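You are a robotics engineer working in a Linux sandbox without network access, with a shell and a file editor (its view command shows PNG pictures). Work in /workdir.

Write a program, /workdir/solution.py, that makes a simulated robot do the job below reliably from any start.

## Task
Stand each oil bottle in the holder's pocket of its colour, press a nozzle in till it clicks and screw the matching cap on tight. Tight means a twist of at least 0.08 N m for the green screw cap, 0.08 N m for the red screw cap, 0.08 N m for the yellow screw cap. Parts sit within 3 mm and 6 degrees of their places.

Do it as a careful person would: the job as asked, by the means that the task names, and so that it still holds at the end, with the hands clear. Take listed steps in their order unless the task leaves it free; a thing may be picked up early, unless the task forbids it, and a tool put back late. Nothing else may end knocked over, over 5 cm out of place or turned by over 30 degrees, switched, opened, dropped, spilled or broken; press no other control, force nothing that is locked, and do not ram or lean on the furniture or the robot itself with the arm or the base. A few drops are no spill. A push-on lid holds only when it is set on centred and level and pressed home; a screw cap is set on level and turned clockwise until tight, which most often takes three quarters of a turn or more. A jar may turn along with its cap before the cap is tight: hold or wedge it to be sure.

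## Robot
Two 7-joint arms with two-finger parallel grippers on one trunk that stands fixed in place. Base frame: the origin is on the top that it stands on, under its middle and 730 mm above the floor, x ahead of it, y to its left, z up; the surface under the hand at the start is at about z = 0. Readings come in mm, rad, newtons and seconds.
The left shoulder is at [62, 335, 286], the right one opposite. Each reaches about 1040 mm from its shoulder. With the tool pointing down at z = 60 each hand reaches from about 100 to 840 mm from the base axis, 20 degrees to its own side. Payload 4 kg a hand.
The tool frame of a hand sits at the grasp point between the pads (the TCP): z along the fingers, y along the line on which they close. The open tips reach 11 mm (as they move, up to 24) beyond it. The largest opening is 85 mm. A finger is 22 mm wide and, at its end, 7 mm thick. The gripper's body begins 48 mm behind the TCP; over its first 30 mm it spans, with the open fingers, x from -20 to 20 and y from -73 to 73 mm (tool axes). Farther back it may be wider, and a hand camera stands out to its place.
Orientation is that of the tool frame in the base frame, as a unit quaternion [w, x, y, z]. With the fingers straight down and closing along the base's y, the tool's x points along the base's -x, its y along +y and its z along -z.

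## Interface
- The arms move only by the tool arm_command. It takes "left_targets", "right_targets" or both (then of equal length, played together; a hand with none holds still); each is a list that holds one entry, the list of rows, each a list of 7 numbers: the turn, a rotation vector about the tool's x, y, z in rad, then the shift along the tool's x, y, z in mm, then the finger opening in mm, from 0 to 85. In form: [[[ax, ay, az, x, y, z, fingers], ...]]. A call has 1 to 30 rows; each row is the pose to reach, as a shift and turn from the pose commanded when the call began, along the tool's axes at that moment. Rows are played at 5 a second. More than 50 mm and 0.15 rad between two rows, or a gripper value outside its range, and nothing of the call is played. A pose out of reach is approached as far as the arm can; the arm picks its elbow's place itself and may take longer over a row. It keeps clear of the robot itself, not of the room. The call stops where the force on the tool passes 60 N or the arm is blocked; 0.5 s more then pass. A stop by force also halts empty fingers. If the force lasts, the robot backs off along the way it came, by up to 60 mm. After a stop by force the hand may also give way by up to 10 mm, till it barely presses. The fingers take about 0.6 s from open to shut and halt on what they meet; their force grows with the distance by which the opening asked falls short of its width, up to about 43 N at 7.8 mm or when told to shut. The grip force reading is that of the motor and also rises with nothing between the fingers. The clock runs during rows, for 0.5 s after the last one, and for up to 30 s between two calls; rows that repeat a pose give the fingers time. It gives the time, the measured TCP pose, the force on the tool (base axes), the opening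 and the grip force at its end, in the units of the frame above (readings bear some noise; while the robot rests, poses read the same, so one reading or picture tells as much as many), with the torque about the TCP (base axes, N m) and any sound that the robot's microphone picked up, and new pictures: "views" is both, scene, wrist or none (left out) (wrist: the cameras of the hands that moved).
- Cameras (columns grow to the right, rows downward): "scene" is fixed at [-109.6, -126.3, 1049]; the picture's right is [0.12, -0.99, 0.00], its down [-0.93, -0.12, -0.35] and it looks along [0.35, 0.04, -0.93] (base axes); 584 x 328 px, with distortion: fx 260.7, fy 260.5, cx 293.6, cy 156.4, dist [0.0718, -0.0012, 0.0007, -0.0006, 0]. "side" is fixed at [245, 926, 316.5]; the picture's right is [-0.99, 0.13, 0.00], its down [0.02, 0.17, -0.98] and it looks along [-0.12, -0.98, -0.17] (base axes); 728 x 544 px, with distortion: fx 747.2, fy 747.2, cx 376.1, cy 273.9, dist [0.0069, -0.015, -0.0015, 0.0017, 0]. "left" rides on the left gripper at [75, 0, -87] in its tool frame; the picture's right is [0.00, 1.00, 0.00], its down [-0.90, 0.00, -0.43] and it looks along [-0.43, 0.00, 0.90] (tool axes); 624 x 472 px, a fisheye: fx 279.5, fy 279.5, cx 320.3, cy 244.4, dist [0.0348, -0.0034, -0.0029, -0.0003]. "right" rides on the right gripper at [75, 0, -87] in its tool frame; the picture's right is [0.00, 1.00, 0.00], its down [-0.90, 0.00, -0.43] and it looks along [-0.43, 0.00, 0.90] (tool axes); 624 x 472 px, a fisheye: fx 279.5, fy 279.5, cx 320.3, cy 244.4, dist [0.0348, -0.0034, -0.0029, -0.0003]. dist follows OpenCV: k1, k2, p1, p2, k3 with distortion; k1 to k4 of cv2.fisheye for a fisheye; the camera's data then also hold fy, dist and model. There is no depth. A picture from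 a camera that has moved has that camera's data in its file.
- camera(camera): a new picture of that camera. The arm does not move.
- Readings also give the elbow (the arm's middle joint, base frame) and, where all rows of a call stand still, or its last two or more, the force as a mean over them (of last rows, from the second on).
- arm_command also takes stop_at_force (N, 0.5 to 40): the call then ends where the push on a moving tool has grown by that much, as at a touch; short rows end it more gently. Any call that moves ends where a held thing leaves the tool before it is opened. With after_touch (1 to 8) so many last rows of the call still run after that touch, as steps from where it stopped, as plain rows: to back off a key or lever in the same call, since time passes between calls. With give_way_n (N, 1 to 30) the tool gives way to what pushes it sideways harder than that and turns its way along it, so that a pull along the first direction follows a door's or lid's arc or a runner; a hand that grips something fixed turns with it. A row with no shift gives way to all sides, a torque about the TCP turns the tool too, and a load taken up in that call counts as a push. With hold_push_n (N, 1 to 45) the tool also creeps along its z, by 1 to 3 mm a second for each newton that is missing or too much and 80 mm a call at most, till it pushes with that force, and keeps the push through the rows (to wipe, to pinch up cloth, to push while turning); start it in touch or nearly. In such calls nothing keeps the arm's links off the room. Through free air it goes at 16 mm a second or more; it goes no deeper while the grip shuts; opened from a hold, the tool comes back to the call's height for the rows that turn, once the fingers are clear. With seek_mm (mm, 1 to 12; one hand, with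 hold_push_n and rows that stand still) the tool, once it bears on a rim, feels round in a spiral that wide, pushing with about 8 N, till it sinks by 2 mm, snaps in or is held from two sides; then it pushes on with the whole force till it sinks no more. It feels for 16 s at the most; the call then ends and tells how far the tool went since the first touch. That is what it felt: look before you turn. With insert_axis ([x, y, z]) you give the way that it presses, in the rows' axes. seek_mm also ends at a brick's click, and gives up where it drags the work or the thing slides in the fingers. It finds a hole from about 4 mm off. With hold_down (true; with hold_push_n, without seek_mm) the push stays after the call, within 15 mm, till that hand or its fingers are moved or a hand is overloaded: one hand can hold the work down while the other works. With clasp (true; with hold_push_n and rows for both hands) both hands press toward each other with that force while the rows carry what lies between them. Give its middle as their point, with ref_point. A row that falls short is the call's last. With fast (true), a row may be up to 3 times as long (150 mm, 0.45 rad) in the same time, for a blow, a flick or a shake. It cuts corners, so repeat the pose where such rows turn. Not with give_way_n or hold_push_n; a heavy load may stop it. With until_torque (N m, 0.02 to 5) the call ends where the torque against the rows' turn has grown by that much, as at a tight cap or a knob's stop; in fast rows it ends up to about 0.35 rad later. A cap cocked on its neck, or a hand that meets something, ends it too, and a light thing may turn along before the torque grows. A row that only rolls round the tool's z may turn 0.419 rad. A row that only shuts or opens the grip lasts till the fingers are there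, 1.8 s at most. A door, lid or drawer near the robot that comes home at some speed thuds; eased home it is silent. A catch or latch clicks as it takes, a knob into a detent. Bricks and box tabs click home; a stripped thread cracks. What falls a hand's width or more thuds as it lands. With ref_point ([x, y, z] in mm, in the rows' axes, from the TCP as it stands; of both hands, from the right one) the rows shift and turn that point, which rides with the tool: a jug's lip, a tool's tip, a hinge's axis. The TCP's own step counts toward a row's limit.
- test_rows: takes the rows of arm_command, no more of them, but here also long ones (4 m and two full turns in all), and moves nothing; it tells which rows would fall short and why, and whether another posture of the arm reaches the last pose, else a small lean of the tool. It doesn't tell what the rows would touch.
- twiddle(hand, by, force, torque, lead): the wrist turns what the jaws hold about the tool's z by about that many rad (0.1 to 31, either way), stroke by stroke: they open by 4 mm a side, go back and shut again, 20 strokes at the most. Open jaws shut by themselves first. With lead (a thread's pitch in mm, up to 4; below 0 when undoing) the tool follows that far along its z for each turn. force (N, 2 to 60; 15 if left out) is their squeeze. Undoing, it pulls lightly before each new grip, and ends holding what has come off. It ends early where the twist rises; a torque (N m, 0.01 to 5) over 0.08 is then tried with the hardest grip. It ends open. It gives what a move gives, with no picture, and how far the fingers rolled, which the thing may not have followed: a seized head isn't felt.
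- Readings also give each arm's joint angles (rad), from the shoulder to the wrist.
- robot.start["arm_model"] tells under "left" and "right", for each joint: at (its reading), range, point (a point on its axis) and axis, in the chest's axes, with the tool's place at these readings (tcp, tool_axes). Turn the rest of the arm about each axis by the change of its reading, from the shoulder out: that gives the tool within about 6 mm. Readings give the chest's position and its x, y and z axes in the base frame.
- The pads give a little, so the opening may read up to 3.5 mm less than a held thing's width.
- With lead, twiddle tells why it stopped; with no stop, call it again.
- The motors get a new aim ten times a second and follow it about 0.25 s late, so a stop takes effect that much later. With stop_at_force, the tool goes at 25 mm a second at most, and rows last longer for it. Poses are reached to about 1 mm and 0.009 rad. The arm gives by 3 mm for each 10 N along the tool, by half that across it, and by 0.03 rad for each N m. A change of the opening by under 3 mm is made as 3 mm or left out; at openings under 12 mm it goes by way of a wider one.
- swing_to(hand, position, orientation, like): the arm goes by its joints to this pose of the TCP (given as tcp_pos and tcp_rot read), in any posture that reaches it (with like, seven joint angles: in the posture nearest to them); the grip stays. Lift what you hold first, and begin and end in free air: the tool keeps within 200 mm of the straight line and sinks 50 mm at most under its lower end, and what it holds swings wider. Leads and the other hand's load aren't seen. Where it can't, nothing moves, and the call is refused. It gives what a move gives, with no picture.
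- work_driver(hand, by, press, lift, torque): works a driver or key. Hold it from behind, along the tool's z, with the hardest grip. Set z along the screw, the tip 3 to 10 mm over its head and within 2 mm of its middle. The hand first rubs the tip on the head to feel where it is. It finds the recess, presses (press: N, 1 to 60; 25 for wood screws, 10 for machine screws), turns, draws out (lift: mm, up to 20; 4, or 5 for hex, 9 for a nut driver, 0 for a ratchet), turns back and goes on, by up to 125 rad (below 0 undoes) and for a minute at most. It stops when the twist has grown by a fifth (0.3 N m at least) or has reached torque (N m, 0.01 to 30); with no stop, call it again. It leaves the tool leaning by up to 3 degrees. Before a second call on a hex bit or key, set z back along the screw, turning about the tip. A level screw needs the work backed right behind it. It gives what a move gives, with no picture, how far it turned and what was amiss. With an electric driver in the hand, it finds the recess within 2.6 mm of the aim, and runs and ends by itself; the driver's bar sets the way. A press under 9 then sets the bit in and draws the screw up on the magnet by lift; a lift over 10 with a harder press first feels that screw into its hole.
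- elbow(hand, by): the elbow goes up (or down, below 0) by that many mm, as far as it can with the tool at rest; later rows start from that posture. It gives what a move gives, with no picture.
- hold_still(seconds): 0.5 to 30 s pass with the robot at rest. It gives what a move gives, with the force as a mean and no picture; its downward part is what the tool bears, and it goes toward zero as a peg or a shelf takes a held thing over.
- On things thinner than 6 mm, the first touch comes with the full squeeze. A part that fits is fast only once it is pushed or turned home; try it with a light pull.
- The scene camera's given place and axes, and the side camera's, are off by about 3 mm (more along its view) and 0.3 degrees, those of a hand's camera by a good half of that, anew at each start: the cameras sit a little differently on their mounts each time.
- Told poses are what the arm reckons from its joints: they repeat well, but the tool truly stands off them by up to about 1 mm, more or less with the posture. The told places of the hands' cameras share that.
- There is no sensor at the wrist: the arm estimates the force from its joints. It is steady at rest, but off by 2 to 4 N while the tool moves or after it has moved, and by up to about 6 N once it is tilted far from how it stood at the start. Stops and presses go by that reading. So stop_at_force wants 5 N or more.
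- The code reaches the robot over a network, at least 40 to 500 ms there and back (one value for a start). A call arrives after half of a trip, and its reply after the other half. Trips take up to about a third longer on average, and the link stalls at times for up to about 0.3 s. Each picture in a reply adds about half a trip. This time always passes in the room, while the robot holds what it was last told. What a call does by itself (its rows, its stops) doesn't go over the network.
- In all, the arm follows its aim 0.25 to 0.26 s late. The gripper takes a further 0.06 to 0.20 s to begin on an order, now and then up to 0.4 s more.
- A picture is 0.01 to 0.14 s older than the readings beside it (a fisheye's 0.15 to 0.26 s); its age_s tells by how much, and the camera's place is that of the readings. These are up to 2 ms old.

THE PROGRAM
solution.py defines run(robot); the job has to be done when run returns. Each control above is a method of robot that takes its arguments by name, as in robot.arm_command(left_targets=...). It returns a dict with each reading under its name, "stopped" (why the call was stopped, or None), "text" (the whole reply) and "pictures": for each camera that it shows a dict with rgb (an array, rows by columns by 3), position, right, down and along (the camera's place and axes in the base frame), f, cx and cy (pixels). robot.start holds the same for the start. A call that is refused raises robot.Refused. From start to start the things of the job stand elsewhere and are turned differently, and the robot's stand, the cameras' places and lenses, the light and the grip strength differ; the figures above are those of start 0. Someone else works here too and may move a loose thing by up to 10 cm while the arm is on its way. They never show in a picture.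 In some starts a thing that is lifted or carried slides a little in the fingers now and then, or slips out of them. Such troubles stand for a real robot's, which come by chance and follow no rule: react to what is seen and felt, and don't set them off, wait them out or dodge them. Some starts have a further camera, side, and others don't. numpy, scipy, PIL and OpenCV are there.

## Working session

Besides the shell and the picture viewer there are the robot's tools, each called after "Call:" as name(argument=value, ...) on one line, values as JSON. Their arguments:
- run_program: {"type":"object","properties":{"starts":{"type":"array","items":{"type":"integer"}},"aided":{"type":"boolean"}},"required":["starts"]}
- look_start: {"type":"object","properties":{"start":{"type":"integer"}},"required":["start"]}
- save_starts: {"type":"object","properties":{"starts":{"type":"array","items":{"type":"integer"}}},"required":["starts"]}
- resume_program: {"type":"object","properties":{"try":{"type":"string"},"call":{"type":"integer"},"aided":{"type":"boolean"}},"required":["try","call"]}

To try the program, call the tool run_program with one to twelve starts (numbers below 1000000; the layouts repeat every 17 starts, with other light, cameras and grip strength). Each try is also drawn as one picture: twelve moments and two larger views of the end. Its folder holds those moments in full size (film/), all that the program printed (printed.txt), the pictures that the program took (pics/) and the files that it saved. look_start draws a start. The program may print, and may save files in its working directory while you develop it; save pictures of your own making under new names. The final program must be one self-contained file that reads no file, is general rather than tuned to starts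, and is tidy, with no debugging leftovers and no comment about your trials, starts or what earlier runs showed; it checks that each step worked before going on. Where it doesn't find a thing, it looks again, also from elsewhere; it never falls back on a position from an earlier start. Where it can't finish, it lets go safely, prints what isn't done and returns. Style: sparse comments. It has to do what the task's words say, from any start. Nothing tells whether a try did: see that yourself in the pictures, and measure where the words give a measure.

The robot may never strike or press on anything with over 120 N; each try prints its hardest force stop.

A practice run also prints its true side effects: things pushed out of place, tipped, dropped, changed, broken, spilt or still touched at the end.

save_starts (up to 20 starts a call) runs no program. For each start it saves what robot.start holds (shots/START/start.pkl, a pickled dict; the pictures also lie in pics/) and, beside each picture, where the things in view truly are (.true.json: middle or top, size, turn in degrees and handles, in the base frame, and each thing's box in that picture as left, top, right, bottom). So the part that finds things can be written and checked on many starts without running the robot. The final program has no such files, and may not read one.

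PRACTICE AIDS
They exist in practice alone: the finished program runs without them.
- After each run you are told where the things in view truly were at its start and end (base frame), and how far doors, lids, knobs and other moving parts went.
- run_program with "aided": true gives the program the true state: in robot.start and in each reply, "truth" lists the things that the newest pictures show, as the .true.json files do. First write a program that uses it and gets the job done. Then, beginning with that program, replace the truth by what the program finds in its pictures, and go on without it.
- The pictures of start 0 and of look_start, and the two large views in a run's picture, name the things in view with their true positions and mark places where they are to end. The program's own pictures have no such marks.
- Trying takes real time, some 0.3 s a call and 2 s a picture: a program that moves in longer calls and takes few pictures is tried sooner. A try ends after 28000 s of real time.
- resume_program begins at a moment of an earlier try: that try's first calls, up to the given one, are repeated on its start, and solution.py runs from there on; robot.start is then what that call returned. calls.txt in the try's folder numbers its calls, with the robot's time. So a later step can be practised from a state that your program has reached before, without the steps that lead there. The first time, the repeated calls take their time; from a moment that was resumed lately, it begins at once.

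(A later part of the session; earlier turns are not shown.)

View /workdir/v/m.png

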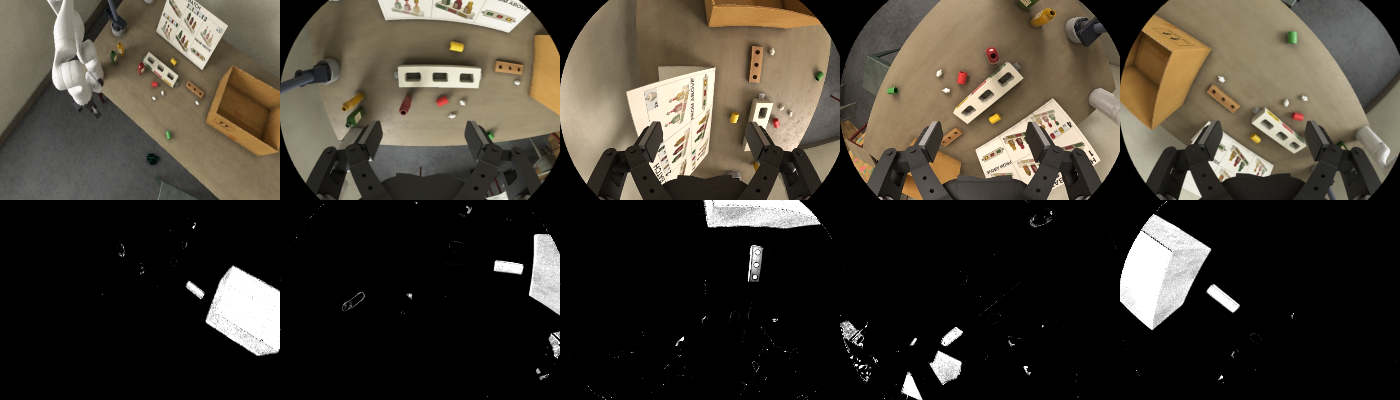

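```bash
cd /workdir && wc -l src/*.py
```

```text
   230 src/a_geometry.py
   175 src/c_arm.py
   165 src/d_body.py
   317 src/e_vision.py
   215 src/f_scene.py
   324 src/g_plan.py
   175 src/h_eyes.py
   506 src/i_job.py
  2107 total
```

```bash
cd /workdir && cat src/f_scene.py
```

```text
# ---------------------------------------------------------------- where things are

FIXTURE_AREA = ((0, 1100), (-850, 850), 0.0)
PART_AREA = ((-80, 860), (-620, 700), 0.0)
SURE = 0.45


def lying(angles, y=Z, pitch=0):
    return [turn(a * DEG * Z) @ turn(-pitch * DEG * Y) @ frame(y, X) for a in angles]


def leaning(kind, T):
    return kind == "bottle" and 0.12 < abs(T[2, 2]) < 0.96


# The ways in which a part may rest; those of a fallen bottle are relative to its heading.
POSTURES = {"bottle": [turn(a * DEG * Z) for a in range(0, 180, 45)],
            "fallen": [R for pitch in (0, 22, -22, 48) for y in (Z, Y) for R in lying((0, 180), y, pitch)],
            "cap": lying(range(0, 180, 45)) + [np.eye(3)], "nozzle": lying(range(0, 360, 45)) + [np.eye(3)]}


class Scene:
    """What is known of the things on the table."""

    def __init__(self, posts):
        self.posts = posts
        self.fixtures = [Thing("leaflet", "white"), Thing("carton", "wood"), Thing("holder", "white"),
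                         Thing("stand", "wood")]
        self.holder = self.fixtures[2]
        self.bottles = [Thing("bottle", colour) for colour in COLOURS]
        self.caps = [Thing("cap", colour) for colour in COLOURS]
        self.nozzles = [Thing("nozzle", "white") for _ in COLOURS]
        self.parts = self.bottles + self.caps + self.nozzles
        self.things = self.fixtures + self.parts
        self.pockets, self.held, self.ghosts, self.expected = None, None, [], []

    def pocket(self, colour):
        return self.holder.T @ pose((self.pockets[colour], 0, POCKET_FLOOR))

    def solids(self, *without):
        there = [thing for thing in self.things if thing.T is not None and thing not in without]
        return [solid for thing in there for solid in thing.solids()] + self.expected

    def on_table(self, points):
        """Which points lie well between things that stand on the table."""
        feet = [apply(thing.T, SHAPES[thing.kind][0]) for thing in self.fixtures if thing.T is not None]
        feet = np.vstack(feet + [(60, 380, 0), (60, -380, 0)])
        hull = cv2.convexHull(feet[feet[:, 2] < 1, :2].astype(np.float32))
        return np.array([cv2.pointPolygonTest(hull, (float(x), float(y)), True) > 15 for x, y, _ in points])

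    def missing(self):
        return [thing for thing in self.things if thing.T is None and not thing.absent]

    def riders(self, bottle):
        return [part for part in self.nozzles + self.caps if part.seat is bottle]

    def shift(self, thing, T):
        for rider in self.riders(thing):
            rider.T = pose(np.append(T[:2, 3], rider.T[2, 3]), rider.T[:3, :3])
        thing.T = T

    def fit(self, views, thing, T, reach=8.0, known=False):
        """Fits a thing by its colour or, where it is known to be there, by any edges if these do better."""
        shifts, turns = (X, Y), () if thing.kind in ("cap", "nozzle") and abs(T[2, 2]) > 0.96 else (Z,)
        if leaning(thing.kind, T) and len(views) > 1:
            shifts = turns = (X, Y, Z)
        fits = [fit(views, model_of(thing.kind, tone), T, self.solids(thing), shifts, turns, reach)
                for tone in (thing.colour, "any")[:1 + known]]
        return max(fits, key=lambda f: f.score)

    def may_rest(self, thing, T, slack=3.0):
        """Whether there is room for a thing at a pose, and something to bear it."""
        kind, solids = thing.kind, self.solids(thing) + self.posts
        share, middle, low = 0.75 if kind == "nozzle" else 0.5, Z * height(kind) / 2, lowest(kind, T)
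        if low < -5 or clearance(apply(T, share * np.vstack(SHAPES[kind]) + (1 - share) * middle), 0.0, solids) <= 0:
            return False
        if leaning(kind, T):
            balls = thing_balls(kind, T)
            return clearance(balls[:, :3], balls[:, 3], solids) < 3 * slack
        return low < 5 or clearance(np.append(apply(T, middle)[:2], low)[None], 0.0, solids) < slack

    def tops(self, part):
        """Areas above the table on which a part that has fallen may have landed."""
        for fixture in self.fixtures[2:]:
            if part.last is not None and fixture.T is not None and fixture.colour != part.colour:
                corners = apply(fixture.T, SHAPES[fixture.kind][0])
                (x0, y0, _), (x1, y1, top) = corners.min(0), corners.max(0)
                yield (x0, x1), (y0, y1), top

    def sightings(self, views, thing, area, thorough):
        """Fits of a thing at the likeliest places in an area, the best first."""
        kind, screens = thing.kind, self.solids(thing)
        if thing in self.fixtures:
            screens = [s for other in self.fixtures if other.T is not None for s in other.solids()]
            places = search(views, kind, thing.colour, area, screens, 5)
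            thing.glimpse = standing(places[0], places[0][2]) if places else None
            fits = [self.fit(views, thing, standing(place, place[2]), 3 * PROBES[kind][0]) for place in places]
            return sorted(fits, key=lambda f: -f.score * (f.seen > 0.2))[:1]

        def rank(f):
            return 0.08 * leaning(kind, f.T) - f.score

        fits, probes = [], [kind] + ["fallen"] * (kind == "bottle" and (thorough or thing.last is not None))
        for probe, area in itertools.product(probes, [area, *self.tops(thing)]):
            for place in search(views, probe, thing.colour, area, screens, 8 if kind == "nozzle" else 3):
                tries = [resting(kind, place, turn(place[2] * Z) @ R, area[2]) for R in POSTURES[probe]]
                tries = [(T, self.fit(views, thing, T, 8 if probe == kind else 18))
                         for T in tries if self.may_rest(thing, T, 8)]
                good = [f for T, f in tries if self.may_rest(thing, f.T) and leaning(kind, T) == leaning(kind, f.T)]
                fits += sorted(good, key=rank)[:1]
        return sorted(fits, key=rank)

    def in_pocket(self, views, bottle):
        """Tells whether a bottle is seen standing in its pocket, and if so takes note of it."""
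        pocket = self.pocket(bottle.colour)
        f = self.fit(views, bottle, pocket, 4)
        if f.score < SURE or f.seen < 0.55 or apart(f.T, pocket)[0] > 5:
            return False
        bottle.lose()
        bottle.seat = self.holder
        self.shift(bottle, f.T)
        self.remember(bottle, views)
        return True

    def find(self, views, things=None, area=None, least=0.0, thorough=False):
        """Looks for things in an area, or all over the table; if thorough, also for bottles that have fallen."""
        found = {}
        for thing in things or self.missing():
            if thing in self.bottles and self.pockets and self.in_pocket(views, thing):
                continue
            if thing in self.caps and self.bottles[self.caps.index(thing)] in self.missing() and not thorough:
                continue
            if str(thing) not in found:
                whole = PART_AREA if thing in self.parts else FIXTURE_AREA
                found[str(thing)] = self.sightings(views, thing, area or whole, thorough)
            for f in found[str(thing)]:
                doubted = sum(length(f.T[:3, 3] - place) < 30 for name, place in self.ghosts if name == str(thing))
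                needed = SURE + 0.12 * (thing.kind not in ("bottle", "cap", "stand")) + 0.08 * doubted
                # From one side alone, a standing bottle and a fallen one can look alike.
                twice = thing in self.bottles and (f.T[2, 2] < 0.5 or thing.T is None and thing.last is not None)
                if f.score > max(needed, least) and f.seen > (1.3 if twice else 0.55) and self.may_rest(thing, f.T):
                    thing.lose()
                    thing.T = f.T
                    self.remember(thing, views)
                    dbg("found", thing, thing.centre.round(1), thing.axis.round(2), round(f.score, 2), round(f.seen, 1))  #DBG
                    break

    def remember(self, thing, views):
        """Keeps the views that show a thing best, and turns a cap's pose end for end if they call for it."""
        model, solids = model_of(thing.kind, thing.colour), self.solids(thing)
        worth = {view: contour(view, model, thing.T, solids)[1] * view.scale(thing.centre) * view.trust
                 for view in thing.views + views}
        thing.views = [view for view in sorted(worth, key=worth.get, reverse=True)[:4] if worth[view] > 0.02]
        if thing.kind == "cap":
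            thing.evidence += sum(open_end(view, self.fit([view], thing, thing.T, 4).T, solids) for view in views)
            if thing.evidence < 0:
                thing.T, thing.evidence = thing.T @ pose(Z * CAP_HEIGHT, turn(np.pi * Y)), -thing.evidence

    def lookalikes(self, part):
        """Other poses at the same place that look much the same from afar."""
        turns = []
        if part.kind == "nozzle":
            turns = POSTURES["nozzle"] + lying(range(0, 360, 45), pitch=22) * (part.last is not None)
        elif part.kind == "bottle" and not part.upright:
            turns = [part.T[:3, :3] @ turn(np.pi * Y)]
        return [resting(part.kind, part.centre, R, lowest(part.kind, part.T)) for R in turns]

    def follow(self, view):
        """Checks all things against a new view, and refines their poses or finds where they have gone."""
        for thing in self.things:
            if thing.T is None or thing is self.held or view in thing.views or thing.seat in self.bottles:
                continue
            loose, scale = thing in self.parts and not thing.seat, view.scale(thing.centre)
            f = self.fit([view], thing, thing.T, 6 if thing in self.parts else 12)
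            if f.seen < 0.15 or thing.seat and min(f.score, scale, 1.5 * unit(view.eye - thing.centre)[2]) < 0.6:
                continue
            if loose and scale > 0.75 and f.seen > 0.6:
                others = [self.fit([view], thing, T) for T in self.lookalikes(thing)]
                other = max(others, key=lambda f: f.score, default=f)
                if other.score > max(0.65, f.score + 0.08) and other.T[:3, 2] @ thing.axis < 0.95:
                    dbg("turned", thing, other.T[:3, 2], round(f.score, 2), round(other.score, 2))  #DBG
                    f, thing.T, thing.views = other, other.T, []
            shift = length(apply(f.T, Z * height(thing.kind) / 2) - thing.centre)
            if f.score > SURE and shift < (3 + 2 / scale if thing in self.parts else 12):
                self.remember(thing, [view])
                thing.doubts = 0
                joint = self.fit(thing.views, thing, thing.T, 4) if view in thing.views else None
                if joint and joint.score > SURE:
                    self.shift(thing, joint.T)
            elif loose and f.seen > 0.7 and self.fit([view], thing, thing.T, 2, True).score < SURE:
                dbg("doubt", thing, round(f.score, 2), round(f.seen, 2), round(shift, 1))  #DBG
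                before, (x, y, _) = thing.T, thing.centre
                thing.doubts += 1
                self.find([view], [thing], ((x - 130, x + 130), (y - 130, y + 130), 0.0), f.score + 0.25)
                if thing.T is before and (f.score < 0.3 or thing.doubts > 2):
                    dbg("lost", thing)  #DBG
                    self.ghosts.append((str(thing), before[:3, 3]))
                    thing.lose()

    def read_labels(self, views):
        """Tells which pocket has which colour from the labels on the holder's side."""
        solids, places = self.solids(self.holder), (-POCKET_PITCH, 0, POCKET_PITCH)
        votes = np.zeros((3, 3))
        for side, view, (k, x) in itertools.product((1, -1), views, enumerate(places)):
            points = apply(self.holder.T, [(x + dx, side * 35, z) for dx in range(-28, 29, 7) for z in (12, 20, 28)])
            facing = side * unit(view.eye - points.mean(0)) @ self.holder.T[:3, 1]
            if facing * view.scale(points[0]) > 0.08:
                rgb, seen = view.sample(view.project(points)), view.sees(points, solids)
                votes[k] += [np.mean(view.tone(colour, rgb) * seen) for colour in COLOURS]
        orders = sorted(itertools.permutations(range(3)), key=lambda order: -votes[order, range(3)].sum())
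        dbg("labels", votes.round(1).tolist())  #DBG
        if votes[orders[0], range(3)].sum() > votes[orders[1], range(3)].sum() + 0.6:
            self.pockets = {colour: places[k] for colour, k in zip(COLOURS, orders[0])}
```

```bash
cd /workdir && cat src/d_body.py
```

```text
# ---------------------------------------------------------------- moving

def slab(top):
    return Solid(pose((0, 0, top - 500)), (3000, 3000, 500), 0.0)


def downward(yaw=0.0):
    """Tool pointing down, with the camera on the side opposite to yaw."""
    return turn(yaw * Z) @ np.diag([-1.0, 1.0, -1.0])


class Body:
    """The robot: its readings, and moves that keep track of the commanded poses."""

    def __init__(self, robot):
        self.robot, self.reading = robot, robot.start
        self.arms = {hand: Arm(hand, robot.start) for hand in HANDS}
        self.aim = {hand: self.tool(hand) for hand in HANDS}
        self.opening = {hand: min(self.width(hand), OPEN) for hand in HANDS}
        self.parks = {hand: self.park_posture(arm) for hand, arm in self.arms.items()}
        self.random, self.sounds = np.random.default_rng(0), ""

    @staticmethod
    def park_posture(arm):
        T = pose(arm.shoulder + (235, arm.side * 200, 120), downward(arm.side * 100 * DEG))
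        return arm.follow(arm.solve(T[None], 0.0)[0], [T])[0]

    def tool(self, hand):
        w, *v = self.reading[hand + "_tcp_rot"]
        return pose(self.reading[hand + "_tcp_pos"], Rotation.from_quat([*v, w]).as_matrix())

    def joints(self, hand):
        return np.array(self.reading[hand + "_joint angles"])

    def width(self, hand):
        return self.reading[hand + "_gripper_width"]

    def force(self, hand):
        return np.array(self.reading[hand + "_force"])

    def call(self, name, **arguments):
        try:
            reply = getattr(self.robot, name)(**arguments)
        except self.robot.Refused as refusal:
            raise Trouble(f"{name} was refused: {refusal}") from None
        self.reading = {**self.reading, **reply}
        self.sounds += str(reply.get("heard", ""))
        dbg_call(self, name, arguments, reply)  #DBG
        return reply

    def rows(self, hand, poses):
        steps = inverse(self.aim[hand]) @ poses
        rows = np.c_[turn_vector(steps[:, :3, :3]), steps[:, :3, 3], np.full(len(steps), self.opening[hand])]
        return {hand + "_targets": [rows.tolist()]}

    def play(self, hand, poses, **options):
        """Goes through the poses; tells whether the last one was reached without a stop."""
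        poses = np.array(poses)
        while len(poses):
            reach = length(turn_vector(self.aim[hand][:3, :3].T @ poses[:30, :3, :3]))
            count = int(np.argmax(reach > 2.8)) or 30
            part, poses = poses[:count], poses[count:]
            reply = self.call("arm_command", **self.rows(hand, part), **options)
            if reply["stopped"] or "out of reach" in reply["text"]:
                self.aim[hand] = self.tool(hand)
                return False
            self.aim[hand] = part[-1]
        return True

    def go(self, hand, *corners, step=30.0, angle=0.12, **options):
        return self.play(hand, through([self.aim[hand], *corners], step, angle), **options)

    def must_go(self, hand, *corners, **options):
        if not self.go(hand, *corners, **options):
            raise Trouble(f"the {hand} hand was stopped on its way")

    def jaws(self, hand, opening):
        self.opening[hand] = float(np.clip(opening, 0, OPEN))
        self.play(hand, [self.aim[hand]] * 3)

    def can_follow(self, hand, poses):
        """Asks the robot whether it would reach these poses, one after another."""
        poses = poses[np.unique(np.linspace(0, len(poses) - 1, 30).round().astype(int))]
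        try:
            text = self.robot.test_rows(**self.rows(hand, poses))["text"]
            dbg("test_rows", text[:400]) if "every row is in reach" not in text else 0  #DBG
            return "every row is in reach" in text
        except self.robot.Refused:
            return False

    def own_solids(self, hand, parked=False):
        """What of the robot this hand's arm must avoid: (for the hand, for the links)."""
        other = other_hand(hand)
        q = self.parks[other] if parked else self.joints(other)
        rest = MAST + self.arms[other].column + self.arms[other].link_solids(q, OPEN)
        return rest + self.arms[hand].column, rest

    def swing_gap(self, hand, q, solids):
        arm = self.arms[hand]
        for_hand, for_links = self.own_solids(hand)
        gap = hand_clearance(arm.forward(q)[0], hand_balls(self.opening[hand]), solids + for_hand)
        return np.minimum(gap, arm.link_clearance(q, solids + for_links))

    def route(self, hand, goal, solids, margin):
        """Postures between which straight joint moves stay clear, from a lazily checked random road map, or None."""
        arm, start = self.arms[hand], self.joints(hand)
        margin = min(margin, *(self.swing_gap(hand, np.array([start, goal]), solids) - 2))

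        def clear(a, b):
            return self.swing_gap(hand, np.linspace(a, b, int(np.abs(b - a).max() / 0.04) + 2), solids).min() > margin

        if clear(start, goal):
            return [start, goal]
        nodes = []
        for q in np.linspace(start, goal, 5):
            T = arm.forward(q[None])[0][0]
            for shift in ((0, 0, 70), (0, 0, 160), (90, 0, 90), (150, 0, 220), (0, 0, 280)):
                lifted = arm.follow(q, between(T, moved(T, shift), 60))
                nodes += [] if lifted is None else [lifted[-1]]
            nodes += [np.append(self.parks[hand][:6], q[6]), *(q + self.random.normal(0, 0.35, (12, 7)))]
        nodes = np.array(nodes)
        nodes = nodes[(arm.slack(nodes) > 0.05) & (arm.forward(nodes)[0][:, 2, 2] < -0.3)]
        nodes = np.vstack([start, goal, nodes[self.swing_gap(hand, nodes, solids) > margin + 5]])
        steps = np.abs(nodes[:, None] - nodes)
        cost = steps.max(-1) + 0.3 * steps[..., :6].sum(-1) + 0.4
        passed = set()
        for _ in range(400):
            total, before = dijkstra(cost, indices=0, return_predecessors=True)
            if np.isinf(total[1]):
                break
            path = [1]
            while path[0]:
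                path.insert(0, before[path[0]])
            for edge in zip(path, path[1:]):
                if edge not in passed and not clear(*nodes[list(edge)]):
                    cost[edge] = cost[edge[::-1]] = 0
                    break
                passed.add(edge)
            else:
                return list(nodes[path])

    def swing(self, hand, goal, solids):
        """Takes the arm to a posture, in swings short enough to run as they were checked."""
        arm = self.arms[hand]
        route = next(filter(None, (self.route(hand, goal, solids, margin) for margin in np.linspace(22, 12, 8))), None)
        if route is None:
            raise Trouble(f"no clear way for the {hand} arm")
        for a, b in zip(route, route[1:]):
            for q in np.linspace(a, b, int(np.abs(b - a)[:6].max() / 0.9) + 2)[1:]:
                T = arm.forward(q[None])[0][0]
                *v, w = Rotation.from_matrix(T[:3, :3]).as_quat().tolist()
                reply = self.call("swing_to", hand=hand, position=T[:3, 3].tolist(), orientation=[w, *v],
                                  like=q.tolist())
                arrived = not reply["stopped"] and apart(self.tool(hand), T)[0] < 4
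                self.aim[hand] = T if arrived else self.tool(hand)
                if not arrived:
                    raise Trouble(f"the {hand} arm was stopped in a swing")

    def park(self, hand, solids):
        q = self.parks[hand]
        distance, angle = apart(self.tool(hand), self.arms[hand].forward(q[None])[0][0])
        if distance > 10 or angle > 0.1 or np.abs(self.joints(hand) - q).max() > 0.7:
            self.swing(hand, q, solids)
```

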